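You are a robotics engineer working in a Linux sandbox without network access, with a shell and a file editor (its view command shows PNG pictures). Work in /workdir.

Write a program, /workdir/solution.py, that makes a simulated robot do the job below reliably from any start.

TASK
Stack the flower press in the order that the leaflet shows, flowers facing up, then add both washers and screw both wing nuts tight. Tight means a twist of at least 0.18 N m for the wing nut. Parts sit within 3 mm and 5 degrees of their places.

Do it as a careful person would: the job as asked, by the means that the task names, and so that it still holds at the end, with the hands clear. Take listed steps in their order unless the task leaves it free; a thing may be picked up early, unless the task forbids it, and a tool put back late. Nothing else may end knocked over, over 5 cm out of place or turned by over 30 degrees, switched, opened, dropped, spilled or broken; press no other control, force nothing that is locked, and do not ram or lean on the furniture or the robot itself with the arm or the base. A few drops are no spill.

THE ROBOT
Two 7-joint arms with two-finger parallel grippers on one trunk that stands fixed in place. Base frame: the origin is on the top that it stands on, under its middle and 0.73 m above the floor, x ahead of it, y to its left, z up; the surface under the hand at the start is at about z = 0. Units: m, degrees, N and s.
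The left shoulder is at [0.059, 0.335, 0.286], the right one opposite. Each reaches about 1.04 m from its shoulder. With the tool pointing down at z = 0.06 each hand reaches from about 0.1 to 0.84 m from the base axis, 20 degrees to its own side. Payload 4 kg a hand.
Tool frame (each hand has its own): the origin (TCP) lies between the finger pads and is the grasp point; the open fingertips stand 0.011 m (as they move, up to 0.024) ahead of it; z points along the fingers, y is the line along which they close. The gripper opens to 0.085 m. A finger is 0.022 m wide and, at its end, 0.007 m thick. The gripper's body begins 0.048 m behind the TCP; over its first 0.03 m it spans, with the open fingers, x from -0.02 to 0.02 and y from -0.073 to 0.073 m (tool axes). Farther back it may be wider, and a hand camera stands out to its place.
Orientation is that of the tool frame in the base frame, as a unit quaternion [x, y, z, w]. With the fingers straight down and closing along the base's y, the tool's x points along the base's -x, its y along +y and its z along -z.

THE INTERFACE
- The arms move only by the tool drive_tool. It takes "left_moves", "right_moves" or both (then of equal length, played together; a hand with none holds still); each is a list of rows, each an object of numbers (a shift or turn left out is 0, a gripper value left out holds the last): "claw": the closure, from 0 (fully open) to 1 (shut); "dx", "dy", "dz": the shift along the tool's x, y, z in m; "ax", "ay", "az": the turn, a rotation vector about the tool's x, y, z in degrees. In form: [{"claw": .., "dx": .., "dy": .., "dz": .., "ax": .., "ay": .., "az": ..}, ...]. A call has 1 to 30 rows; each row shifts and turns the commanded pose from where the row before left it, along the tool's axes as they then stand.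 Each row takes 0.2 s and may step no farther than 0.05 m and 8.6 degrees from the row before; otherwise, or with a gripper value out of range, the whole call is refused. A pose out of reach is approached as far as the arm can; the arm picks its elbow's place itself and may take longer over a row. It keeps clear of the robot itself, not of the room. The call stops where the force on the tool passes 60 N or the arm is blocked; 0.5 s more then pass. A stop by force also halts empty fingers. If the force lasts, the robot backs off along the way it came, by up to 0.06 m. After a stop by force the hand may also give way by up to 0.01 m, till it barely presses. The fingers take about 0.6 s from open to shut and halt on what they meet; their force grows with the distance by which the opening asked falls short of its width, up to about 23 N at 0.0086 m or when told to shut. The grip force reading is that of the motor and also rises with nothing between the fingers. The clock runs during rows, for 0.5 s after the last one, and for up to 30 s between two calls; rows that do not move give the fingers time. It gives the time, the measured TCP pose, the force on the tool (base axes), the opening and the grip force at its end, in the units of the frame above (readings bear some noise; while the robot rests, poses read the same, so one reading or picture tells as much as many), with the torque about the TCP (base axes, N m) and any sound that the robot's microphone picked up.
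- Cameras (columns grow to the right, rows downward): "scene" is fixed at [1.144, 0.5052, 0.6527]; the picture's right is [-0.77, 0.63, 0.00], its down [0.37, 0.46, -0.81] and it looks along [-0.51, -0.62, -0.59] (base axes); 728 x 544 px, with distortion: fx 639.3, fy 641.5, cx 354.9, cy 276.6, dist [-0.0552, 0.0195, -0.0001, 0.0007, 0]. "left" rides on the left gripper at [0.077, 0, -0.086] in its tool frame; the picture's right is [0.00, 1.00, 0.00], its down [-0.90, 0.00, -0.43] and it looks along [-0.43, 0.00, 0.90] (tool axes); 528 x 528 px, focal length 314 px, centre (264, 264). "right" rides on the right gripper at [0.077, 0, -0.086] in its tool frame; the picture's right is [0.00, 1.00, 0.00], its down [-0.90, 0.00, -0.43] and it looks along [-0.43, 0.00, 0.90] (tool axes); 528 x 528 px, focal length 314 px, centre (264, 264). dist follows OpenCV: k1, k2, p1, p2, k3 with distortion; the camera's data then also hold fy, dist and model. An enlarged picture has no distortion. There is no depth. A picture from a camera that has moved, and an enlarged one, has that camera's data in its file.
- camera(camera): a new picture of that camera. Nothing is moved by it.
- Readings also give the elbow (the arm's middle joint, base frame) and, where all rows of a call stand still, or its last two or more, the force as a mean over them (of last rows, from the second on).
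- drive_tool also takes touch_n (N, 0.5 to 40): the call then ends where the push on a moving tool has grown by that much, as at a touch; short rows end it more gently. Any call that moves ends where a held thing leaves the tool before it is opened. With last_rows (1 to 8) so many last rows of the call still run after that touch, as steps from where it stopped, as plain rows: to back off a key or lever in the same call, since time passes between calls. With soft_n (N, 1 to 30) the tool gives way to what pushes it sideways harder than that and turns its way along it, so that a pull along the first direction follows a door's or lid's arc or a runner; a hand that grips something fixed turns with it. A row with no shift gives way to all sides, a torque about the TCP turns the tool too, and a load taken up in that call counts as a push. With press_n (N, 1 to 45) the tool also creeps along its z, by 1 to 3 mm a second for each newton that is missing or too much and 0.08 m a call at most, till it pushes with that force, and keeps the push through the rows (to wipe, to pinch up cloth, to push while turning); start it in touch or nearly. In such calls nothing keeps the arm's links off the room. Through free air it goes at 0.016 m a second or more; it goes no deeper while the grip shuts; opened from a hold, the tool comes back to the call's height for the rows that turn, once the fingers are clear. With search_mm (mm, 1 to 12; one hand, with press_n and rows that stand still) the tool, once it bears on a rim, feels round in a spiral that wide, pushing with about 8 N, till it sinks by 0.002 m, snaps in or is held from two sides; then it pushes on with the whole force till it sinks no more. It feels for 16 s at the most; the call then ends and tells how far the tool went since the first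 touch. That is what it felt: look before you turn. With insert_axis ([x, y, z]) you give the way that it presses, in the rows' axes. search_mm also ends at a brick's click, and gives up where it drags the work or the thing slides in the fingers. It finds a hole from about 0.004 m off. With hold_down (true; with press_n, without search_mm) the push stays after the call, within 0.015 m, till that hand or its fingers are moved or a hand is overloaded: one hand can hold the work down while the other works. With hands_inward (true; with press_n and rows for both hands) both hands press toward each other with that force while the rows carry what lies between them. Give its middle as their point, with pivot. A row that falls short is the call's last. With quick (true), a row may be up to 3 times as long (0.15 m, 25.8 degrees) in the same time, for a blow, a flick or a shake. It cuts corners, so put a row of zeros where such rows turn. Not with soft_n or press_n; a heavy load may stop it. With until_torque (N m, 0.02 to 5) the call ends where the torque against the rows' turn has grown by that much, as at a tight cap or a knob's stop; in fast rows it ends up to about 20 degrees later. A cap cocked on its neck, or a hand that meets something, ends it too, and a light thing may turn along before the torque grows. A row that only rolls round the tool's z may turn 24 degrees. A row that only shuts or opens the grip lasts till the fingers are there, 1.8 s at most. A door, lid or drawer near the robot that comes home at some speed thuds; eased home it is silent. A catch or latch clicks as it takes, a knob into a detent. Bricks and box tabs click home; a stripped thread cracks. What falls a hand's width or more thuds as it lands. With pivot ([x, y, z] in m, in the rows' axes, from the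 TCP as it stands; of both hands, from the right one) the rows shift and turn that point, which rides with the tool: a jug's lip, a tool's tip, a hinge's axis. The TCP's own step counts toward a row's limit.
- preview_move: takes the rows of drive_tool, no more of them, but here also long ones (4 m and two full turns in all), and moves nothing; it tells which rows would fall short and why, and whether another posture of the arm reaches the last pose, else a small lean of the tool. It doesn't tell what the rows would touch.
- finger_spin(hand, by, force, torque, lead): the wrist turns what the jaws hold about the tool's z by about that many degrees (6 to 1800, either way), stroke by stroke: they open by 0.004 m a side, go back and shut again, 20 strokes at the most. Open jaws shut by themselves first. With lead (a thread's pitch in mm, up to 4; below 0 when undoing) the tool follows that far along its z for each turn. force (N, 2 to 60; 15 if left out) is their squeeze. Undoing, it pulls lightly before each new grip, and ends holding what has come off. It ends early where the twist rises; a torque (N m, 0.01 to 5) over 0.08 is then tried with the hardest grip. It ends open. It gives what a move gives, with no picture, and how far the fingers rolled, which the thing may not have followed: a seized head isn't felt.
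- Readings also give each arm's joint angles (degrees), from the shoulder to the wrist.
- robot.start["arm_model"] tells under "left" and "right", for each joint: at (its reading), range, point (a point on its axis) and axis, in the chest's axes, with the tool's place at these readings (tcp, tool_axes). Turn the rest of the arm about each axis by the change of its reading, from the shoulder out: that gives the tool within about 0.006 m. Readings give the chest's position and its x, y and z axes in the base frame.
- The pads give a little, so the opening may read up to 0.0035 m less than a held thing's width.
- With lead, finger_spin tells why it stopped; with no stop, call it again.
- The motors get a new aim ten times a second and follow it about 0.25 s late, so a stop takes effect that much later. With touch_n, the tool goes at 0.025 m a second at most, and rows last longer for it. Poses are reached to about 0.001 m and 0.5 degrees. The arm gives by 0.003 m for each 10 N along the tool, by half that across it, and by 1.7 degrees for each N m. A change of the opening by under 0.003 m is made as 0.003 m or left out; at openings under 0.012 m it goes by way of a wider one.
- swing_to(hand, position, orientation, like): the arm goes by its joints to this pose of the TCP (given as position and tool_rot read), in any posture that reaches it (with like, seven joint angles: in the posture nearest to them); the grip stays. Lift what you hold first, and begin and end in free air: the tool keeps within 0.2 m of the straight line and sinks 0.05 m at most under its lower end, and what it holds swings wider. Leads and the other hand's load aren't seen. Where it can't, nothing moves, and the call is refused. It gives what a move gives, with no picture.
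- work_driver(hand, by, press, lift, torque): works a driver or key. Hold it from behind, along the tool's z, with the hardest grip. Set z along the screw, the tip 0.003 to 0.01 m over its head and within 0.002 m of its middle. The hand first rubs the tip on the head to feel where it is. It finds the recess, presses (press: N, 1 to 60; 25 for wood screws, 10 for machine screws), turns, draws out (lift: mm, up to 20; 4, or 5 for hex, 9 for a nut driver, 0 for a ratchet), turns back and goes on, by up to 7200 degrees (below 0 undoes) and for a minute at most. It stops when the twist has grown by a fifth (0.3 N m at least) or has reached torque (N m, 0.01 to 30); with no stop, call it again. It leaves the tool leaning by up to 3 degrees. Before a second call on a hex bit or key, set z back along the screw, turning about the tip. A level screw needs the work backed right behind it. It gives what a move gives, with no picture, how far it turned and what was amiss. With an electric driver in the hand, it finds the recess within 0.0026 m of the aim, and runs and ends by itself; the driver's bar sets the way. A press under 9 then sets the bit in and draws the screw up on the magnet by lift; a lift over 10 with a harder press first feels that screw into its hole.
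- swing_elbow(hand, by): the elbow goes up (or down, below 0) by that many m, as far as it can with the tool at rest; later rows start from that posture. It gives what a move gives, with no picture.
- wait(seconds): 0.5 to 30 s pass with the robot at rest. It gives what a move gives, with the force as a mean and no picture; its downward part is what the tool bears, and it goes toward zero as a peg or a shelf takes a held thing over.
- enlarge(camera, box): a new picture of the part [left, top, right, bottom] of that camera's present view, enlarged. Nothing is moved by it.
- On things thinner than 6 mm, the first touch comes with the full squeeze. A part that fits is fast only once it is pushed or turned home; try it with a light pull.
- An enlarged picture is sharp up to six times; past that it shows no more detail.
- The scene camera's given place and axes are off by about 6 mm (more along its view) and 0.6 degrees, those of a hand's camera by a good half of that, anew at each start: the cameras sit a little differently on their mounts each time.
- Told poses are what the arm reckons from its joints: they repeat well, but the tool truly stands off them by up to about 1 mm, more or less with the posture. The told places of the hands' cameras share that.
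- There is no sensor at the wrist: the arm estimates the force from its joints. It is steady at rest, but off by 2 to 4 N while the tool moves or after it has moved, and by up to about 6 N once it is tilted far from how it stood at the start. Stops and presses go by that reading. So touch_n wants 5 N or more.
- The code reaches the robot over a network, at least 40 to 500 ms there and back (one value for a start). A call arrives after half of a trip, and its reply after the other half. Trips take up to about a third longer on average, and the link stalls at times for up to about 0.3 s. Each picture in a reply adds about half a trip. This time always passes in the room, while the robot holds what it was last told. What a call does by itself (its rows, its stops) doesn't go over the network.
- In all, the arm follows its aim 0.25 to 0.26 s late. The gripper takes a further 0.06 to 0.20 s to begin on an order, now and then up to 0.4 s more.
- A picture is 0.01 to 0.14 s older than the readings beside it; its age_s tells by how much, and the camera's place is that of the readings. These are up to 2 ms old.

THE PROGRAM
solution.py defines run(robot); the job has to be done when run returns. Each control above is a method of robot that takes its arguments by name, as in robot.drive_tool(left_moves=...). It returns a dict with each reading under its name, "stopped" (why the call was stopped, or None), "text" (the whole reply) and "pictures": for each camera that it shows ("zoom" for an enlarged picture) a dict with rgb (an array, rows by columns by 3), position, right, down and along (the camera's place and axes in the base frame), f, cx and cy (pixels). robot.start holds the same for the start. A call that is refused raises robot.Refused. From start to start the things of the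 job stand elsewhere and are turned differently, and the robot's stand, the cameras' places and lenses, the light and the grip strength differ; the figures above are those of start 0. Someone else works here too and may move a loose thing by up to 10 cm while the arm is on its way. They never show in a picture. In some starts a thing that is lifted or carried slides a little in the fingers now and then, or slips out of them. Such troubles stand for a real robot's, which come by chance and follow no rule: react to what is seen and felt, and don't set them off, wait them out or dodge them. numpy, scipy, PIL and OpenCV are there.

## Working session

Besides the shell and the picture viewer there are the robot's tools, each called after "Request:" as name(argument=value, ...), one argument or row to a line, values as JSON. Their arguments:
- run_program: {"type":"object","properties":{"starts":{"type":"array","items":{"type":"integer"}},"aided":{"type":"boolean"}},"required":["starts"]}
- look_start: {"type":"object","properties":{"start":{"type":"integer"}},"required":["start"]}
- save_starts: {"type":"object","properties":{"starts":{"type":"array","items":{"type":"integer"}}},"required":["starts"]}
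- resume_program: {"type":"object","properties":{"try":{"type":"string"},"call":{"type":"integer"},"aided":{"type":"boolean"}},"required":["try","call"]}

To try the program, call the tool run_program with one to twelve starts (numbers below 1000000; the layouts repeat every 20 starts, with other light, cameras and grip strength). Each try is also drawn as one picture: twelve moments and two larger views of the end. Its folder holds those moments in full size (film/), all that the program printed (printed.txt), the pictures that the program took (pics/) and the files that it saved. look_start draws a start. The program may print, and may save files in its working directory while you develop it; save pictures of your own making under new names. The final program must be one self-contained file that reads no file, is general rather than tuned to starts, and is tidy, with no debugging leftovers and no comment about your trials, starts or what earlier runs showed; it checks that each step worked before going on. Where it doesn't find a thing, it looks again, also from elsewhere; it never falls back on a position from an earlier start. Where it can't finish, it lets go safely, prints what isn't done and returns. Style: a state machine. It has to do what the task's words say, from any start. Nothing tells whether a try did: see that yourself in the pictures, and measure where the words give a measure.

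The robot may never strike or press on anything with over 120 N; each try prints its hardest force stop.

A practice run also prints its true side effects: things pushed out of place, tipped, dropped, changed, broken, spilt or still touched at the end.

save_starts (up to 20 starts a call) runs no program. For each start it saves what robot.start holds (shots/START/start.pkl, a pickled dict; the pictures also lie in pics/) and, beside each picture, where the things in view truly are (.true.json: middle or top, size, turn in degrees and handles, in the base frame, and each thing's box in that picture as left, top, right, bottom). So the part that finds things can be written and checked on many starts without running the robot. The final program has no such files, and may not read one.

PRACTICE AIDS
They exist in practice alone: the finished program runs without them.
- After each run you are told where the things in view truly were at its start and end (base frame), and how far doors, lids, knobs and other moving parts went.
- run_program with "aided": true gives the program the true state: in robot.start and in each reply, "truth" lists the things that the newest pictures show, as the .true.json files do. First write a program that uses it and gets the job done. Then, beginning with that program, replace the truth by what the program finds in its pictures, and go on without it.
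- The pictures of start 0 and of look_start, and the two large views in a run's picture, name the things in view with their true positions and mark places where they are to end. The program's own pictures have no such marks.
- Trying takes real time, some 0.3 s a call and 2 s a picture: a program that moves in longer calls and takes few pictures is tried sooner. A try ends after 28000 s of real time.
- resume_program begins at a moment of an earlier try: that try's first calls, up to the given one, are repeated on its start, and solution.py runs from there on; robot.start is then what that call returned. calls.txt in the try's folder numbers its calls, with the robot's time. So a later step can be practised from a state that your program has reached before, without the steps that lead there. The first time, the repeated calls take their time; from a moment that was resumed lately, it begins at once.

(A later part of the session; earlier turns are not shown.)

Request:
run_program(
  starts=[1043,1044,1045,1046,1047,1048,1049,1051,1055,1057,1058],
)

```text
start 1043: the program ran to its end; ended at 1005 s after 640 calls; force stops 0; side effects: none; picture: runs/051_start1043/film.png
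truly, at the start (base frame, m): press base middle [0.625, -0.15, 0.041], turned 90.0 degrees; cardboard spacer middle [0.753, -0.42, 0.017], turned 88.0 degrees; fern blotter middle [0.667, 0.12, 0.016], turned 92.0 degrees; cardboard spacer middle [0.583, 0.12, 0.017], turned 89.0 degrees; poppy blotter middle [0.668, -0.42, 0.016], turned 88.0 degrees; cardboard spacer middle [0.583, -0.42, 0.017], turned 91.0 degrees; marigold blotter middle [0.498, 0.12, 0.016], turned 89.0 degrees; cardboard spacer middle [0.752, 0.12, 0.017], turned 88.0 degrees; lavender blotter middle [0.498, -0.42, 0.019], turned 92.0 degrees; cardboard spacer middle [0.753, -0.15, 0.017], turned 89.0 degrees; press lid middle [0.519, -0.29, 0.019], turned -92.0 degrees; washer middle [0.685, -0.285, 0.016], turned 90.0 degrees; washer middle [0.685, -0.015, 0.016], turned 90.0 degrees; wing nut middle [0.535, -0.159, 0.015], turned -21.0 degrees; wing nut middle [0.595, -0.046, 0.015], turned -167.0 degrees; flower press leaflet middle [0.333, -0.099, 0.133], turned 92.0 degrees
truly, at the end (base frame, m): press base middle [0.626, -0.149, 0.041], turned 87.0 degrees; cardboard spacer middle [0.626, -0.15, 0.043], turned 87.0 degrees; fern blotter middle [0.625, -0.149, 0.027], turned 87.0 degrees; cardboard spacer middle [0.626, -0.149, 0.03], turned 87.0 degrees; poppy blotter middle [0.626, -0.149, 0.033], turned 87.0 degrees; cardboard spacer middle [0.626, -0.149, 0.037], turned 87.0 degrees; marigold blotter middle [0.626, -0.149, 0.04], turned 87.0 degrees; cardboard spacer middle [0.626, -0.15, 0.049], turned 87.0 degrees; lavender blotter middle [0.626, -0.15, 0.046], turned 87.0 degrees; cardboard spacer middle [0.626, -0.149, 0.024], turned 87.0 degrees; press lid middle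 [0.626, -0.15, 0.057], turned 87.0 degrees; washer middle [0.629, -0.083, 0.064], turned 88.0 degrees; washer middle [0.622, -0.215, 0.064], turned 84.0 degrees; wing nut middle [0.629, -0.083, 0.074], turned -88.0 degrees; wing nut middle [0.622, -0.214, 0.074], turned 42.0 degrees; yellow t-shirt middle [0.419, -0.647, 0.033], its own corners (two of the hem, then the upper outer ends) [[0.372, -0.631, 0.001], [0.437, -0.635, 0.001], [0.504, -0.63, 0.001], [0.355, -0.686, 0.001]], the middle of its top edge [0.463, -0.644, 0.04], 18% lying open
.5] Tz 0.15 w 13.7   holder [ 595.8 -106.3   84.1] [3.2, 0.9, 23.5]
     [ 624.  -214.5   92.1] az -18 F [-0.7, -1.8, 0.7] Tz 0.03 w 13.7   holder [ 595.8 -106.3   84.1] [2.7, 1.0, 24.0]
> tighten_nut ('nut', -1) t 953.0 n 613 cpu 100
     nut on bolt [-0.286 -0.01  -1.029] 165.405 1.069
     plan right [  0.624  -0.215   0.122 165.405   0.   ] 0.488
     q r [-15, 60, -63, 72, 53, 76, 120] [0.5 0.  0.1] [-0.1 -0.4 -0. ]
     [ 623.6 -214.5   91.9] az 135 F [-1.6, -0.1, 0.1] Tz 0.03 w 13.7   holder [ 595.8 -106.3   84.1] [2.7, 1.0, 24.1]
     [ 623.7 -214.4   91.8] az 105 F [0.7, -2.9, 0.4] Tz -0.02 w 13.7   holder [ 595.8 -106.4   84.1] [2.6, 1.2, 23.9]
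     [ 623.8 -214.3   91.8] az 76 F [-0.7, -3.7, 0.0] Tz 0.09 w 13.7   holder [ 595.8 -106.4   84.1] [2.7, 1.2, 24.0]
     [ 623.9 -214.4   91.8] az 45 F [-1.8, -1.8, -0.4] Tz -0.09 w 13.7   holder [ 595.7 -106.4   84.1] [2.9, 0.8, 24.0]
     [ 623.1 -215.    91.9] az 17 F [-4.2, -4.1, -0.7] Tz 0.70 w 13.3   holder [ 595.9 -106.4   84.1] [2.9, 1.4, 23.9]
     [ 621.6 -215.    92.2] az 12 F [-6.2, -5.9, -0.8] Tz 1.34 w 15.1   holder [ 595.6 -106.1   84.1] [2.2, 1.8, 24.2]
> check_nut ('nut', -1) t 967.1 n 626 cpu 101
     nut on bolt [-1.971  0.061 -0.574] 41.626 1.424
     q r [-2, 23, 64, 77, -20, 92, 63] [-1.4 -0.4 -0.7] [ 0.2  0.1 -0.2]
     plan right [  0.624  -0.149   0.258 360.      0.   ] 0.64
     q l [-49, 17, -10, 74, 3, 89, 60] [ 1.8  0.5 -2.6] [-0.1 -0.3  0.1]
     q r [4, 46, -34, 53, 24, 87, -31] [-0.4  1.3 -0.8] [ 0.1 -0.1  0.1]
     press [ 0.626 -0.15   0.063] 88.053
     STEP DONE 14 job634.pkl
> revisit_press ('nut', 1) t 988.4 n 634 cpu 104
     plan right [  0.629  -0.084   0.122 140.      0.   ] 0.665
     q r [2, 62, -57, 60, 49, 79, 90] [-0.1 -0.3  0.3] [ 0.1 -0.1 -0. ]
> screw_nut ('nut', 1) t 993.5 n 635 cpu 104
     nut on bolt [ 0.873  1.016 -0.261] 92.497 2.071
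     eased 4.445 {1: 3.7989390651685255, -1: -46.42611648648313}
     STEP DONE 15 job636.pkl
> revisit_press ('nut', -1) t 993.5 n 636 cpu 105
     plan right [  0.625  -0.215   0.122 120.      0.   ] 0.67
     q r [-13, 58, -55, 71, 46, 74, 79] [1.6 1.3 0.2] [ 0.2  0.1 -0.3]
> screw_nut ('nut', -1) t 997.2 n 637 cpu 105
     nut on bolt [-2.091 -0.494 -0.249] 42.211 2.154
     eased -45.842 {1: 3.7989390651685255, -1: -46.42611648648313}
     STEP DONE 16 job638.pkl
> finish  t 997.2 n 638 cpu 107
     q r [-78, 25, -58, 74, 21, 92, 74] [-0.4  0.   0.5] [0.  0.2 0.1]
The press is stacked and both wing nuts are tight.

start 1044: the program ran to its end; ended at 1223 s after 806 calls; force stops 0; side effects: none; picture: runs/051_start1044/film.png
truly, at the start (base frame, m): press base middle [0.467, 0.013, 0.041], turned 131.0 degrees; cardboard spacer middle [0.758, -0.048, 0.017], turned 133.0 degrees; fern blotter middle [0.316, 0.274, 0.016], turned 136.0 degrees; cardboard spacer middle [0.256, 0.214, 0.017], turned 134.0 degrees; poppy blotter middle [0.698, -0.108, 0.016], turned 133.0 degrees; cardboard spacer middle [0.638, -0.168, 0.017], turned 136.0 degrees; marigold blotter middle [0.196, 0.154, 0.016], turned 134.0 degrees; cardboard spacer middle [0.377, 0.334, 0.017], turned 133.0 degrees; lavender blotter middle [0.578, -0.228, 0.016], turned 136.0 degrees; cardboard spacer middle [0.567, 0.143, 0.017], turned 134.0 degrees; press lid middle [0.387, -0.037, 0.021], turned 135.0 degrees; washer middle [0.615, 0.0, 0.016], turned 135.0 degrees; washer middle [0.424, 0.191, 0.016], turned 135.0 degrees; wing nut middle [0.645, 0.038, 0.015], turned 109.0 degrees; wing nut middle [0.45, 0.155, 0.015], turned -112.0 degrees; flower press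 leaflet middle [0.276, -0.151, 0.133], turned 134.0 degrees
truly, at the end (base frame, m): press base middle [0.469, 0.014, 0.041], turned 130.0 degrees; cardboard spacer middle [0.469, 0.014, 0.049], turned 130.0 degrees; fern blotter middle [0.47, 0.014, 0.027], turned 131.0 degrees; cardboard spacer middle [0.469, 0.013, 0.024], turned 131.0 degrees; poppy blotter middle [0.47, 0.014, 0.034], turned 130.0 degrees; cardboard spacer middle [0.47, 0.014, 0.037], turned 130.0 degrees; marigold blotter middle [0.47, 0.015, 0.04], turned 130.0 degrees; cardboard spacer middle [0.47, 0.015, 0.043], turned 130.0 degrees; lavender blotter middle [0.469, 0.014, 0.046], turned 130.0 degrees; cardboard spacer middle [0.469, 0.015, 0.03], turned 130.0 degrees; press lid middle [0.469, 0.014, 0.057], turned 130.0 degrees; washer middle [0.427, 0.064, 0.064], turned 65.0 degrees; washer middle [0.512, -0.037, 0.064], turned 123.0 degrees; wing nut middle [0.512, -0.036, 0.074], turned -37.0 degrees; wing nut middle [0.427, 0.064, 0.074], turned 145.0 degrees
     q r [16, 60, -68, 81, 56, 76, 67] [ 0.2 -0.5 -0.1] [ 0.1  0.2 -0.1]
     stop l p [516.4  12.5  82.2] [ 44.9 -59.8] err [0.2 0.6 6.4] F [-1.2, 2.1, 2.3] w 0.0 stopped in row 1 (left hand): the force on the tool changed by as much as was asked; the c 
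     bear [-0.03   0.137 -7.812] [-3.3, 5.7, 14.9] [  0.517   0.012   0.082  44.757 -60.127]
     bear [ -0.387   0.675 -12.867] [-3.7, 5.5, 22.7] [  0.517   0.013   0.082  44.927 -60.736]
     bear [ -0.506   1.348 -14.388] [-4.2, 4.6, 25.2] [  0.516   0.013   0.081  44.922 -60.925]
     holding l p [516.5  12.6  81.4] [ 44.9 -60.9] err [ 0.5 -1.3 14.4] F [-4.2, 4.6, 25.2] w 0.0  
> tighten_nut ('nut', 1) t 1188.1 n 784 cpu 117
     nut on bolt [ 0.241 -0.153 -1.3  ] 153.311 0.458
     plan right [  0.426   0.064   0.122 153.311   0.   ] 0.063
     q r [16, 60, -68, 81, 56, 76, 67] [ 0.4 -0.3  0.5] [ 0.   0.1 -0.2]
     [424.9  64.7  91.2] az 123 F [1.1, 2.7, 0.5] Tz 0.02 w 12.7   holder [516.8  12.3  81.3] [-3.5, 4.0, 25.5]
     [425.2  64.4  91.2] az 119 F [1.5, -0.5, -0.4] Tz 0.56 w 14.0   holder [516.9  12.3  81.3] [-3.5, 4.2, 25.2]
     [425.5  65.3  91. ] az 113 F [1.3, 2.4, 1.0] Tz 0.75 w 16.5   holder [517.   12.3  81.3] [-3.8, 4.0, 25.1]
> check_nut ('nut', 1) t 1199.7 n 794 cpu 118
     nut on bolt [ 1.116  0.378 -0.435] 144.709 1.453
     q r [-57, 18, -22, 74, 7, 89, 46] [ 1.5 -1.1 -0.8] [-0.2 -0.2  0.2]
     plan left [ 0.471  0.015  0.258 46.     0.   ] 0.7
     q l [24, 32, -23, 74, 12, 76, -93] [ 0.4 -0.5  0.3] [-0.1 -0.  -0.1]
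     press [0.469 0.012 0.064] 130.55
     STEP DONE 15 job800.pkl
> revisit_press ('nut', -1) t 1210.0 n 800 cpu 121
     plan left [ 0.512 -0.038  0.122 20.     0.   ] 0.693
     q l [26, 50, -26, 70, 21, 65, -73] [-0.3  1.3 -0.3] [-0.2 -0.5  0. ]
> screw_nut ('nut', -1) t 1212.9 n 801 cpu 121
     nut on bolt [ 0.309  1.225 -0.617] 143.977 0.943
     eased 13.426 {1: 14.158767998428004, -1: 12.276130429963075}
     STEP DONE 16 job802.pkl
> revisit_press ('nut', 1) t 1212.9 n 802 cpu 122
     plan left [ 0.426  0.064  0.122 20.     0.   ] 0.7
     q l [18, 35, -27, 100, 20, 49, -74] [-0.3  0.8  0.2] [-0.3 -0.2 -0.1]
> screw_nut ('nut', 1) t 1216.1 n 803 cpu 122
     nut on bolt [ 0.182 -0.19  -0.669] 145.812 1.352
     eased 15.262 {1: 14.158767998428004, -1: 12.276130429963075}
     STEP DONE 17 job804.pkl
> finish  t 1216.1 n 804 cpu 123
     q l [-43, 16, -1, 76, 0, 88, -68] [ 2.4 -2.3  1.4] [-0.1 -0.2 -0.3]
The press is stacked and both wing nuts are tight.

start 1045: the program ran to its end; ended at 1423 s after 738 calls; force stops 0; side effects: none; picture: runs/051_start1045/film.png
truly, at the start (base frame, m): press base middle [0.485, -0.034, 0.041], turned -3.0 degrees; cardboard spacer middle [0.758, -0.119, 0.017], turned 133.0 degrees; fern blotter middle [0.316, 0.203, 0.016], turned 136.0 degrees; cardboard spacer middle [0.256, 0.143, 0.017], turned 134.0 degrees; poppy blotter middle [0.698, -0.179, 0.016], turned 133.0 degrees; cardboard spacer middle [0.638, -0.239, 0.017], turned 136.0 degrees; marigold blotter middle [0.196, 0.083, 0.016], turned 134.0 degrees; cardboard spacer middle [0.377, 0.263, 0.017], turned 133.0 degrees; lavender blotter middle [0.578, -0.299, 0.016], turned 136.0 degrees; cardboard spacer middle [0.567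, 0.072, 0.017], turned 134.0 degrees; press lid middle [0.387, -0.108, 0.021], turned 135.0 degrees; washer middle [0.615, -0.071, 0.016], turned 135.0 degrees; washer middle [0.424, 0.12, 0.016], turned 135.0 degrees; wing nut middle [0.581, -0.101, 0.015], turned -123.0 degrees; wing nut middle [0.468, 0.175, 0.015], turned 20.0 degrees; flower press leaflet middle [0.35, -0.301, 0.133], turned 132.0 degrees
truly, at the end (base frame, m): press base middle [0.484, -0.034, 0.041], turned -2.0 degrees; cardboard spacer middle [0.485, -0.035, 0.049], turned 178.0 degrees; fern blotter middle [0.484, -0.034, 0.027], turned 177.0 degrees; cardboard spacer middle [0.484, -0.034, 0.03], turned 177.0 degrees; poppy blotter middle [0.483, -0.034, 0.034], turned 177.0 degrees; cardboard spacer middle [0.483, -0.035, 0.043], turned 178.0 degrees; marigold blotter middle [0.483, -0.035, 0.04], turned 178.0 degrees; cardboard spacer middle [0.484, -0.034, 0.037], turned 178.0 degrees; lavender blotter middle [0.484, -0.035, 0.046], turned 178.0 degrees; cardboard spacer middle [0.484, -0.034, 0.024], turned 177.0 degrees; press lid middle [0.485, -0.035, 0.057], turned 178.0 degrees; washer middle [0.418, -0.032, 0.064], turned 135.0 degrees; washer middle [0.551, -0.036, 0.064], turned 126.0 degrees; wing nut middle [0.55, -0.036, 0.074], turned 22.0 degrees; wing nut middle [0.418, -0.031, 0.074], turned 31.0 degrees; flower press leaflet middle [0.35, -0.301, 0.133], turned 132.0 degrees
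86   0.555 -15.096] [0.0, 3.6, 24.3] [  0.534  -0.007   0.083  44.728 -60.635]
     holding l p [534.2  -7.3  83.2] [ 44.7 -60.6] err [ 1.7 -0.6 15.1] F [0.0, 3.6, 24.3] w 0.0  
> tighten_nut ('nut', 1) t 1368.4 n 708 cpu 116
     nut on bolt [ 0.163  0.086 -1.271] 32.984 0.712
     plan right [  0.419  -0.031   0.122 212.984   0.   ] -0.072
     q r [0, 61, -79, 96, 61, 77, 123] [ 0.  -0.1  0.3] [-0.1 -0.  -0.2]
     [419.2 -30.6  91.6] az -176 F [5.1, 0.9, -0.1] Tz 0.51 w 13.1   holder [534.3  -7.5  83.2] [0.2, 3.0, 24.5]
     [418.8 -27.9  91.5] az 179 F [4.8, 2.0, -1.5] Tz 0.98 w 14.5   holder [534.5  -7.5  83.2] [1.0, 3.0, 24.3]
> check_nut ('nut', 1) t 1382.4 n 717 cpu 117
     nut on bolt [-0.297  2.877 -0.14 ] 27.266 1.216
     q r [-70, 22, -42, 74, 14, 90, 80] [0.2 1.5 1.5] [ 0.2  0.4 -0. ]
     plan left [ 0.485 -0.031  0.258 46.     0.   ] 0.7
     q l [28, 39, -25, 64, 15, 81, -96] [ 0.6  0.1 -0.4] [-0.   0.  -0.1]
     press [ 0.485 -0.033  0.064] 175.289
     STEP DONE 15 job723.pkl
> straighten_press ('nut', -1) t 1393.4 n 723 cpu 120
     plan left [  0.485  -0.033   0.137 355.289   0.   ] 0.687
     q l [22, 47, -35, 76, 28, 65, -55] [-0.4 -0.1 -0.1] [-0.1  0.  -0. ]
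     on the lid l p [484.4 -33.1  76.5] [-4.6  0. ] err [-0.5 -0.6 -0.1] F [0.6, 2.5, -0.3] w 0.0552  
     straightened l p [483.5 -33.9  76.4] [-2.1 -0.1] err [-0.5 -0.3 -0.2] F [1.3, 3.6, -0.3] w 0.0552  
     plan left [ 0.484 -0.034  0.258 46.     0.   ] 0.688
     q l [29, 38, -24, 64, 14, 80, -96] [-0.1 -0.3 -0.3] [-0.2 -0.3 -0.1]
     press [ 0.484 -0.033  0.065] 178.303
> revisit_press ('nut', -1) t 1408.0 n 732 cpu 121
     plan left [ 0.549 -0.035  0.122 20.     0.   ] 0.676
     q l [24, 53, -28, 63, 23, 69, -70] [-0.1 -0.3 -0.3] [-0.2 -0.2  0.2]
> screw_nut ('nut', -1) t 1411.6 n 733 cpu 121
     nut on bolt [ 0.312 -1.431 -0.268] 22.3 1.415
     eased -156.003 {1: -148.02260029583846, -1: -156.05965706826046}
     STEP DONE 16 job734.pkl
> revisit_press ('nut', 1) t 1411.6 n 734 cpu 122
     plan left [ 0.418 -0.032  0.122 20.     0.   ] 0.69
     q l [28, 41, -29, 88, 23, 56, -84] [-0.8 -0.3 -0.4] [-0.2 -0.1 -0. ]
> screw_nut ('nut', 1) t 1414.8 n 735 cpu 122
     nut on bolt [-0.078  1.099 -0.308] 30.436 1.87
     eased -147.867 {1: -148.02260029583846, -1: -156.05965706826046}
     STEP DONE 17 job736.pkl
> finish  t 1414.8 n 736 cpu 123
     q l [-42, 17, 0, 75, 0, 88, -67] [ 0.4 -0.7  1.2] [-0.1 -0.1  0. ]
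The press is stacked and both wing nuts are tight.

start 1046: the program ran to its end; ended at 1168 s after 739 calls; force stops 0; side effects: none; picture: runs/051_start1046/film.png
truly, at the start (base frame, m): press base middle [0.442, 0.018, 0.041], turned 135.0 degrees; cardboard spacer middle [0.723, -0.083, 0.017], turned 133.0 degrees; fern blotter middle [0.281, 0.239, 0.016], turned 136.0 degrees; cardboard spacer middle [0.221, 0.178, 0.017], turned 134.0 degrees; poppy blotter middle [0.663, -0.143, 0.016], turned 133.0 degrees; cardboard spacer middle [0.603, -0.203, 0.017], turned 136.0 degrees; marigold blotter middle [0.161, 0.118, 0.016], turned 134.0 degrees; cardboard spacer middle [0.341, 0.299, 0.017], turned 133.0 degrees; lavender blotter middle [0.543, -0.264, 0.016], turned 136.0 degrees; cardboard spacer middle [0.532, 0.108, 0.017], turned 134.0 degrees; press lid middle [0.352, -0.073, 0.021], turned 135.0 degrees; washer middle [0.58, -0.035, 0.016], turned 135.0 degrees; washer middle [0.389, 0.155, 0.016], turned 135.0 degrees; wing nut middle [0.477, -0.093, 0.015], turned -88.0 degrees; wing nut middle [0.241, 0.003, 0.015], turned 173.0 degrees; flower press leaflet middle [0.245, -0.201, 0.133], turned 140.0 degrees
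truly, at the end (base frame, m): press base middle [0.439, 0.015, 0.041], turned 135.0 degrees; cardboard spacer middle [0.44, 0.016, 0.049], turned 135.0 degrees; fern blotter middle [0.439, 0.016, 0.027], turned 135.0 degrees; cardboard spacer middle [0.439, 0.015, 0.03], turned 135.0 degrees; poppy blotter middle [0.44, 0.015, 0.033], turned 135.0 degrees; cardboard spacer middle [0.439, 0.015, 0.037], turned 135.0 degrees; marigold blotter middle [0.439, 0.015, 0.04], turned 135.0 degrees; cardboard spacer middle [0.44, 0.015, 0.043], turned 135.0 degrees; lavender blotter middle [0.439, 0.015, 0.046], turned 135.0 degrees; cardboard spacer middle [0.438, 0.015, 0.024], turned 135.0 degrees; press lid middle [0.44, 0.016, 0.057], turned 135.0 degrees; washer middle [0.392, 0.062, 0.064], turned 114.0 degrees; washer middle [0.486, -0.032, 0.064], turned 132.0 degrees; wing nut middle [0.486, -0.031, 0.074], turned -165.0 degrees; wing nut middle [0.392, 0.062, 0.074], turned -130.0 degrees
.338 -10.404] [-2.2, -4.4, 24.1] [  0.454  -0.038   0.084 -89.717 -55.63 ]
     holding r p [453.5 -38.4  84.3] [-89.7 -55.6] err [-0.2 -0.3 10.4] F [-2.2, -4.4, 24.1] w 0.0  
> tighten_nut ('nut', 1) t 1118.0 n 709 cpu 119
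     nut on bolt [-0.085  0.019 -1.253] 53.413 0.432
     plan left [ 0.392  0.062  0.122 53.413  0.   ] 0.478
     q l [17, 33, -31, 105, 22, 48, -113] [-0.2 -0.4  0.2] [-0.1 -0.1  0.1]
     [391.6  62.1  91.8] az 25 F [-0.2, -2.3, 0.0] Tz 0.80 w 13.2   holder [453.6 -38.   84.3] [-2.0, -3.7, 23.9]
     [394.3  63.6  91.6] az 20 F [3.0, -0.8, -1.2] Tz 1.41 w 14.3   holder [453.9 -37.6  84.3] [-1.7, -3.1, 23.2]
> check_nut ('nut', 1) t 1128.4 n 718 cpu 120
     nut on bolt [ 2.579  2.122 -0.475] 47.884 1.216
     q l [-56, 18, -19, 75, 6, 88, -73] [ 1.1 -0.5  1.3] [-0.1 -0.1  0.2]
     plan right [ 0.441  0.018  0.258 46.     0.   ] 0.666
     q r [14, 42, -58, 73, 35, 83, -22] [-0.1  0.1 -0. ] [-0.4 -0.1 -0.3]
     press [0.444 0.019 0.066] 133.81
     STEP DONE 15 job724.pkl
> straighten_press ('nut', -1) t 1139.5 n 724 cpu 123
     plan right [  0.444   0.019   0.137 133.81    0.   ] 0.678
     q r [9, 59, -71, 84, 56, 78, 51] [-0.3  0.6 -0.1] [ 0.2  0.  -0.3]
     on the lid r p [444.3  19.1  76.8] [133.8  -0.1] err [ 0.6 -0.3  0.2] F [0.3, -0.7, 1.2] w 0.0552  
     straightened r p [441.1  16.6  76.5] [135.1  -0.2] err [ 0.9 -0.4 -0.1] F [1.9, 0.1, 0.4] w 0.0552  
     plan right [ 0.44   0.017  0.258 46.     0.   ] 0.678
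     q r [13, 41, -57, 74, 34, 82, -22] [0.8 0.2 0.5] [0.  0.3 0.2]
     press [0.441 0.018 0.067] 135.178
> revisit_press ('nut', -1) t 1152.9 n 733 cpu 124
     plan right [  0.488  -0.028   0.122 160.      0.   ] 0.671
     q r [1, 63, -75, 84, 61, 80, 81] [0.2 0.1 0.8] [ 0.   0.1 -0.2]
> screw_nut ('nut', -1) t 1157.6 n 734 cpu 124
     nut on bolt [-2.218 -3.476 -0.533] 14.433 2.091
     eased -120.745 {1: -85.92566756714719, -1: -121.1187227190486}
     STEP DONE 16 job735.pkl
> revisit_press ('nut', 1) t 1157.6 n 735 cpu 126
     plan right [  0.392   0.061   0.122 160.      0.   ] 0.664
     q r [15, 62, -74, 86, 60, 78, 66] [-0.5  0.2  0.6] [ 0.1 -0.3  0.2]
> screw_nut ('nut', 1) t 1160.2 n 736 cpu 126
     nut on bolt [-0.05   0.634 -0.358] 49.652 1.469
     eased -85.526 {1: -85.92566756714719, -1: -121.1187227190486}
     STEP DONE 17 job737.pkl
> finish  t 1160.2 n 737 cpu 127
     q r [-83, 34, -78, 74, 34, 97, 42] [ 0.9 -0.3 -0.6] [-0.1 -0.1 -0. ]
The press is stacked and both wing nuts are tight.

start 1047: the program ran to its end; ended at 1228 s after 722 calls; force stops 0; side effects: none; picture: runs/051_start1047/film.png
truly, at the start (base frame, m): press base middle [0.483, -0.055, 0.041], turned 155.0 degrees; cardboard spacer middle [0.758, -0.119, 0.017], turned 133.0 degrees; fern blotter middle [0.316, 0.203, 0.016], turned 136.0 degrees; cardboard spacer middle [0.256, 0.143, 0.017], turned 134.0 degrees; poppy blotter middle [0.698, -0.179, 0.016], turned 133.0 degrees; cardboard spacer middle [0.638, -0.239, 0.017], turned 136.0 degrees; marigold blotter middle [0.196, 0.083, 0.016], turned 134.0 degrees; cardboard spacer middle [0.377, 0.263, 0.017], turned 133.0 degrees; lavender blotter middle [0.578, -0.299, 0.016],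 turned 136.0 degrees; cardboard spacer middle [0.567, 0.072, 0.017], turned 134.0 degrees; press lid middle [0.387, -0.108, 0.021], turned 135.0 degrees; washer middle [0.615, -0.071, 0.016], turned 135.0 degrees; washer middle [0.424, 0.12, 0.016], turned 135.0 degrees; wing nut middle [0.553, -0.004, 0.015], turned 20.0 degrees; wing nut middle [0.492, 0.187, 0.015], turned 72.0 degrees; flower press leaflet middle [0.303, -0.234, 0.133], turned 135.0 degrees
truly, at the end (base frame, m): press base middle [0.483, -0.056, 0.041], turned 154.0 degrees; cardboard spacer middle [0.483, -0.055, 0.049], turned 154.0 degrees; fern blotter middle [0.482, -0.056, 0.027], turned 154.0 degrees; cardboard spacer middle [0.482, -0.056, 0.03], turned 154.0 degrees; poppy blotter middle [0.482, -0.056, 0.034], turned 154.0 degrees; cardboard spacer middle [0.482, -0.056, 0.037], turned 154.0 degrees; marigold blotter middle [0.482, -0.056, 0.04], turned 154.0 degrees; cardboard spacer middle [0.483, -0.055, 0.043], turned 154.0 degrees; lavender blotter middle [0.484, -0.056, 0.046], turned 154.0 degrees; cardboard spacer middle [0.482, -0.056, 0.024], turned 154.0 degrees; press lid middle [0.483, -0.055, 0.057], turned 154.0 degrees; washer middle [0.542, -0.086, 0.064], turned 107.0 degrees; washer middle [0.424, -0.027, 0.064], turned 114.0 degrees; wing nut middle [0.424, -0.027, 0.074], turned 77.0 degrees; wing nut middle [0.542, -0.085, 0.074], turned 70.0 degrees
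 0.075 -0.245 -0.556] 82.98 1.565
     plan left [ 0.422 -0.03   0.122 82.98   0.   ] 0.264
     q l [32, 40, -20, 88, 16, 55, -141] [ 1.9  0.  -1.4] [-0.2 -0.  -0.2]
     stop r p [ 513.4 -104.1   84. ] [-74.9 -59.8] err [ 0.6 -0.5  8.2] F [0.7, 1.9, 0.7] w 0.0 stopped in row 1 (right hand): the force on the tool changed by as much as was asked; the  
     bear [ 0.103 -0.137 -7.676] [-1.7, -1.4, 15.6] [  0.513  -0.104   0.084 -74.745 -60.395]
     bear [ -0.444  -0.707 -11.924] [-1.3, -2.6, 23.4] [  0.513  -0.104   0.084 -74.61  -60.743]
     bear [ -0.918  -1.538 -12.961] [-0.6, -1.3, 24.9] [  0.513  -0.104   0.084 -74.656 -60.803]
     holding r p [ 513.2 -104.2   83.6] [-74.7 -60.8] err [ 0.9  1.5 13. ] F [-0.6, -1.3, 24.9] w 0.0  
> tighten_nut ('nut', 1) t 1189.5 n 701 cpu 114
     nut on bolt [ 0.128  0.046 -1.265] 83.632 0.476
     plan left [ 0.422 -0.03   0.122 83.632  0.   ] 0.276
     q l [32, 40, -20, 88, 16, 55, -141] [ 0.7 -0.1 -0.1] [-0.1  0.  -0.1]
     [422.4 -29.8  92.1] az 55 F [-1.1, 0.0, -1.8] Tz 0.39 w 12.7   holder [ 513.2 -104.    83.6] [-0.3, -1.0, 24.8]
     [423.7 -27.5  92.1] az 50 F [0.9, 2.8, -2.0] Tz 1.05 w 13.9   holder [ 513.5 -103.3   83.5] [0.0, -0.2, 24.1]
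> check_nut ('nut', 1) t 1201.1 n 710 cpu 116
     nut on bolt [ 1.578  2.513 -0.48 ] 77.398 1.631
     q l [-55, 17, -17, 76, 5, 88, -72] [-0.3 -2.4  1.2] [ 0.1 -0.1 -0.1]
     plan right [ 0.484 -0.055  0.258 46.     0.   ] 0.67
     q r [9, 35, -43, 76, 24, 78, -6] [ 0.3 -0.4 -0.5] [0.1 0.2 0.1]
     press [ 0.482 -0.056  0.063] 153.933
     STEP DONE 15 job716.pkl
> revisit_press ('nut', -1) t 1214.1 n 716 cpu 118
     plan right [  0.542  -0.085   0.122 140.      0.   ] 0.668
     q r [-2, 56, -60, 81, 49, 71, 78] [1.  0.1 0.5] [-0.2 -0.1  0.1]
> screw_nut ('nut', -1) t 1218.4 n 717 cpu 118
     nut on bolt [ 0.866  0.364 -0.291] 70.312 1.935
     eased -83.621 {1: -76.53475818949755, -1: -84.82205407430249}
     STEP DONE 16 job718.pkl
> revisit_press ('nut', 1) t 1218.4 n 718 cpu 119
     plan right [  0.424  -0.027   0.122 160.      0.   ] 0.695
     q r [4, 52, -64, 95, 50, 67, 78] [ 0.8  0.4 -0.1] [-0.1  0.1  0.2]
> screw_nut ('nut', 1) t 1221.2 n 719 cpu 119
     nut on bolt [-0.184 -0.164 -0.08 ] 77.79 2.131
     eased -76.143 {1: -76.53475818949755, -1: -84.82205407430249}
     STEP DONE 17 job720.pkl
> finish  t 1221.2 n 720 cpu 120
     q r [-79, 26, -60, 74, 22, 92, 73] [-2.2 -1.   0.9] [0.3 0.5 0.2]
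The press is stacked and both wing nuts are tight.

start 1048: the program ran to its end; ended at 1113 s after 674 calls; force stops 0; side effects: none; picture: runs/051_start1048/film.png
truly, at the start (base frame, m): press base middle [0.522, 0.017, 0.041], turned 145.0 degrees; cardboard spacer middle [0.829, -0.048, 0.017], turned 133.0 degrees; fern blotter middle [0.387, 0.274, 0.016], turned 136.0 degrees; cardboard spacer middle [0.327, 0.214, 0.017], turned 134.0 degrees; poppy blotter middle [0.769, -0.108, 0.016], turned 133.0 degrees; cardboard spacer middle [0.709, -0.168, 0.017], turned 136.0 degrees; marigold blotter middle [0.267, 0.154, 0.016], turned 134.0 degrees; cardboard spacer middle [0.447, 0.334, 0.017], turned 133.0 degrees; lavender blotter middle [0.649, -0.228, 0.016], turned 136.0 degrees; cardboard spacer middle [0.638, 0.143, 0.017], turned 134.0 degrees; press lid middle [0.458, -0.037, 0.021], turned 135.0 degrees; washer middle [0.686, 0.0, 0.016], turned 135.0 degrees; washer middle [0.495, 0.191, 0.016], turned 135.0 degrees; wing nut middle [0.576, -0.096, 0.015], turned -87.0 degrees; wing nut middle [0.554, 0.136, 0.015], turned -158.0 degrees; flower press leaflet middle [0.354, -0.141, 0.133], turned 135.0 degrees
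truly, at the end (base frame, m): press base middle [0.521, 0.019, 0.041], turned 144.0 degrees; cardboard spacer middle [0.521, 0.019, 0.049], turned 144.0 degrees; fern blotter middle [0.521, 0.019, 0.027], turned 144.0 degrees; cardboard spacer middle [0.521, 0.018, 0.03], turned 144.0 degrees; poppy blotter middle [0.522, 0.019, 0.034], turned 144.0 degrees; cardboard spacer middle [0.522, 0.019, 0.037], turned 144.0 degrees; marigold blotter middle [0.521, 0.019, 0.04], turned 144.0 degrees; cardboard spacer middle [0.521, 0.019, 0.043], turned 144.0 degrees; lavender blotter middle [0.522, 0.02, 0.046], turned 144.0 degrees; cardboard spacer middle [0.522, 0.019, 0.024], turned 144.0 degrees; press lid middle [0.521, 0.019, 0.057], turned 144.0 degrees; washer middle [0.574, -0.02, 0.064], turned 141.0 degrees; washer middle [0.468, 0.058, 0.064], turned 123.0 degrees; wing nut middle [0.468, 0.058, 0.074], turned 22.0 degrees; wing nut middle [0.574, -0.02, 0.074], turned -102.0 degrees
, 0.1, -0.9] Tz 0.13 w 12.8   holder [509.4  72.5  84. ] [0.9, -2.1, 24.1]
> tighten_nut ('nut', -1) t 1065.1 n 643 cpu 115
     nut on bolt [ 0.113 -0.389 -1.779] 106.771 1.1
     plan right [  0.578  -0.022   0.122 106.771   0.   ] 0.462
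     q r [5, 66, -69, 64, 60, 83, 43] [-0.1 -0.   0.6] [ 0.  -0.1 -0. ]
     [578.1 -22.2  91.7] az 77 F [0.6, 0.5, -2.2] Tz 0.09 w 13.6   holder [509.5  72.4  83.9] [1.0, -1.7, 24.3]
     [577.8 -22.3  91.8] az 48 F [-0.5, -1.0, -0.4] Tz 0.62 w 13.1   holder [509.5  72.4  84. ] [1.5, -2.1, 24.0]
     [577.  -22.6  91.7] az 43 F [-2.6, 0.0, 0.4] Tz 1.19 w 15.2   holder [509.5  72.4  84. ] [1.4, -1.9, 24.3]
> check_nut ('nut', -1) t 1075.9 n 653 cpu 116
     nut on bolt [-1.548 -0.939 -0.512] 73.632 1.772
     q r [-47, 17, -7, 74, 2, 89, 11] [ 1.  -0.  -1.3] [-0.3 -0.2 -0.3]
     plan left [ 0.524  0.017  0.258 44.     0.   ] 0.689
     q l [17, 41, -37, 63, 24, 83, -93] [-0.5 -0.5 -0.2] [ 0.2 -0.   0.3]
     press [0.528 0.019 0.066] 140.898
     STEP DONE 14 job659.pkl
> straighten_press ('nut', 1) t 1086.2 n 659 cpu 118
     plan left [  0.528   0.019   0.137 320.898   0.   ] 0.679
     q l [8, 54, -53, 74, 42, 72, -22] [0.  0.  0.3] [-0.2 -0.   0.5]
     on the lid l p [527.4  19.1  77. ] [-39.  -0.] err [-0.2  0.5  0.4] F [-0.3, -1.9, 2.2] w 0.0547  
     straightened l p [521.7  17.8  77.1] [-36.1  -0.1] err [0.  0.2 0.5] F [1.2, -1.5, -0.1] w 0.0547  
     plan left [ 0.522  0.018  0.258 44.     0.   ] 0.68
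     q l [16, 41, -38, 64, 24, 82, -94] [-1.  -0.6 -0.3] [-0.3  0.   0.1]
     press [0.523 0.019 0.065] 143.959
> revisit_press ('nut', 1) t 1100.2 n 668 cpu 119
     plan left [ 0.47   0.058  0.122 20.     0.   ] 0.694
     q l [9, 43, -42, 92, 32, 58, -80] [ 0.1 -0.1  0.4] [-0.2  0.1  0.2]
> screw_nut ('nut', 1) t 1103.0 n 669 cpu 120
     nut on bolt [-1.138 -1.165 -0.296] 21.966 1.417
     eased -121.994 {1: -122.10037690010964, -1: -67.26679571897074}
     STEP DONE 15 job670.pkl
> revisit_press ('nut', -1) t 1103.0 n 670 cpu 121
     plan left [ 0.575 -0.021  0.122 40.     0.   ] 0.671
     q l [20, 57, -35, 58, 30, 73, -90] [0.5 0.4 0.7] [ 0.2 -0.   0.1]
> screw_nut ('nut', -1) t 1106.0 n 671 cpu 121
     nut on bolt [-0.625 -0.424 -0.74 ] 77.248 1.634
     eased -66.711 {1: -122.10037690010964, -1: -67.26679571897074}
     STEP DONE 16 job672.pkl
> finish  t 1106.0 n 672 cpu 123
     q l [-55, 17, -17, 76, 5, 88, -72] [-0.6  0.7 -0. ] [-0.2  0.1  0. ]
The press is stacked and both wing nuts are tight.

start 1049: the program ran to its end; ended at 1265 s after 771 calls; force stops 0; side effects: none; picture: runs/051_start1049/film.png
truly, at the start (base frame, m): press base middle [0.522, 0.049, 0.041], turned -22.0 degrees; cardboard spacer middle [0.794, -0.012, 0.017], turned 133.0 degrees; fern blotter middle [0.352, 0.309, 0.016], turned 136.0 degrees; cardboard spacer middle [0.292, 0.249, 0.017], turned 134.0 degrees; poppy blotter middle [0.734, -0.072, 0.016], turned 133.0 degrees; cardboard spacer middle [0.674, -0.133, 0.017], turned 136.0 degrees; marigold blotter middle [0.232, 0.189, 0.016], turned 134.0 degrees; cardboard spacer middle [0.412, 0.369, 0.017], turned 133.0 degrees; lavender blotter middle [0.613, -0.193, 0.016], turned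 136.0 degrees; cardboard spacer middle [0.603, 0.179, 0.017], turned 134.0 degrees; press lid middle [0.422, -0.002, 0.021], turned 135.0 degrees; washer middle [0.651, 0.035, 0.016], turned 135.0 degrees; washer middle [0.46, 0.226, 0.016], turned 135.0 degrees; wing nut middle [0.518, -0.066, 0.015], turned 128.0 degrees; wing nut middle [0.439, 0.178, 0.015], turned 106.0 degrees; flower press leaflet middle [0.319, -0.133, 0.133], turned 133.0 degrees
truly, at the end (base frame, m): press base middle [0.521, 0.048, 0.041], turned -22.0 degrees; cardboard spacer middle [0.521, 0.047, 0.05], turned 158.0 degrees; fern blotter middle [0.52, 0.048, 0.027], turned 157.0 degrees; cardboard spacer middle [0.521, 0.048, 0.03], turned 157.0 degrees; poppy blotter middle [0.52, 0.049, 0.034], turned 157.0 degrees; cardboard spacer middle [0.521, 0.049, 0.037], turned 158.0 degrees; marigold blotter middle [0.521, 0.048, 0.04], turned 157.0 degrees; cardboard spacer middle [0.522, 0.048, 0.043], turned 158.0 degrees; lavender blotter middle [0.521, 0.048, 0.046], turned 158.0 degrees; cardboard spacer middle [0.521, 0.048, 0.024], turned 157.0 degrees; press lid middle [0.522, 0.048, 0.057], turned 158.0 degrees; washer middle [0.46, 0.073, 0.064], turned 97.0 degrees; washer middle [0.581, 0.023, 0.064], turned 125.0 degrees; wing nut middle [0.582, 0.023, 0.074], turned -165.0 degrees; wing nut middle [0.46, 0.073, 0.074], turned -114.0 degrees
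 23.5]
     [580.   21.   91.1] az 6 F [4.9, 1.4, -0.7] Tz 0.18 w 12.9   holder [487.9  94.1  83.3] [0.5, -0.5, 23.4]
     [580.   20.9  91.1] az 0 F [4.8, -1.1, -1.2] Tz 0.12 w 12.9   holder [487.9  94.2  83.3] [0.4, -0.4, 23.4]
     [579.9  20.6  91. ] az -6 F [4.2, -1.9, -0.3] Tz 0.20 w 12.9   holder [487.9  94.2  83.3] [0.5, -0.6, 23.4]
     [579.7  20.7  91. ] az -11 F [4.3, -0.7, 0.5] Tz 0.44 w 13.5   holder [487.9  94.2  83.3] [0.2, 0.0, 23.6]
     [579.2  21.1  91. ] az -16 F [3.5, -2.0, -0.9] Tz 0.88 w 15.3   holder [487.9  94.3  83.3] [0.5, 0.3, 23.5]
> check_nut ('nut', -1) t 1217.7 n 748 cpu 118
     nut on bolt [-0.743 -1.316 -0.332] 13.169 1.006
     q r [-36, 17, 8, 75, -2, 89, -46] [ 1.2 -1.7  2.4] [-0.3 -0.2 -0.2]
     plan left [ 0.517  0.045  0.258 46.     0.   ] 0.685
     q l [-60, 19, -27, 74, 8, 89, -35] [ 0.5 -0.3 -0.9] [ 0.1 -0.2 -0.3]
     q l [13, 39, -37, 68, 23, 81, -94] [0.2 0.9 1. ] [ 0.3 -0.1 -0.1]
     press [0.519 0.047 0.064] 156.973
     STEP DONE 14 job756.pkl
> straighten_press ('nut', 1) t 1236.8 n 756 cpu 121
     plan left [  0.519   0.047   0.137 336.973   0.   ] 0.683
     q l [5, 51, -51, 80, 40, 69, -38] [-0.2 -0.8  0.9] [-0.4 -0.3 -0. ]
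     on the lid l p [518.3  47.   76.9] [-23.   -0.2] err [-1.   0.   0.3] F [-0.7, 0.8, 0.3] w 0.0552  
     straightened l p [520.7  48.8  76.8] [-22.   -0.2] err [-1.5  0.1  0.2] F [-1.2, 0.4, 1.6] w 0.0552  
     plan left [ 0.522  0.049  0.258 46.     0.   ] 0.683
     q l [12, 39, -39, 67, 23, 81, -94] [ 0.1 -0.  -0.6] [ 0.2 -0.2 -0.2]
     press [0.523 0.049 0.063] 157.767
> revisit_press ('nut', 1) t 1250.8 n 765 cpu 123
     plan left [ 0.462  0.074  0.122 20.     0.   ] 0.693
     q l [7, 42, -42, 94, 32, 57, -80] [-0.2 -0.1 -0.2] [ 0.4 -0.2  0.1]
> screw_nut ('nut', 1) t 1254.1 n 766 cpu 123
     nut on bolt [-1.559 -1.024 -0.639] 65.257 1.904
     eased -92.509 {1: -94.88013095807713, -1: -143.80457697586925}
     STEP DONE 15 job767.pkl
> revisit_press ('nut', -1) t 1254.1 n 767 cpu 124
     plan left [ 0.582  0.023  0.122 40.     0.   ] 0.686
     q l [15, 54, -35, 64, 30, 70, -88] [-0.2 -0.1  0.1] [ 0.2 -0.  -0.1]
> screw_nut ('nut', -1) t 1256.9 n 768 cpu 124
     nut on bolt [-0.025 -0.382 -0.497] 15.046 1.434
     eased -142.721 {1: -94.88013095807713, -1: -143.80457697586925}
     STEP DONE 16 job769.pkl
> finish  t 1256.9 n 769 cpu 125
     q l [-56, 18, -20, 74, 6, 89, -74] [-1.4  0.2 -1.6] [ 0.1  0.5 -0.1]
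The press is stacked and both wing nuts are tight.

start 1051: the program ran to its end; ended at 1453 s after 720 calls; force stops 0; side effects: none; picture: runs/051_start1051/film.png
truly, at the start (base frame, m): press base middle [0.477, -0.018, 0.041], turned 135.0 degrees; cardboard spacer middle [0.758, -0.119, 0.017], turned 133.0 degrees; fern blotter middle [0.316, 0.203, 0.016], turned 136.0 degrees; cardboard spacer middle [0.256, 0.143, 0.017], turned 134.0 degrees; poppy blotter middle [0.698, -0.179, 0.016], turned 133.0 degrees; cardboard spacer middle [0.638, -0.239, 0.017], turned 136.0 degrees; marigold blotter middle [0.196, 0.083, 0.016], turned 134.0 degrees; cardboard spacer middle [0.377, 0.263, 0.017], turned 133.0 degrees; lavender blotter middle [0.578, -0.299, 0.016], turned 136.0 degrees; cardboard spacer middle [0.567, 0.072, 0.017], turned 134.0 degrees; press lid middle [0.387, -0.108, 0.021], turned 135.0 degrees; washer middle [0.615, -0.071, 0.016], turned 135.0 degrees; washer middle [0.424, 0.12, 0.016], turned 135.0 degrees; wing nut middle [0.532, 0.019, 0.015], turned 99.0 degrees; wing nut middle [0.384, 0.056, 0.015], turned 6.0 degrees; flower press leaflet middle [0.312, -0.246, 0.133], turned 136.0 degrees
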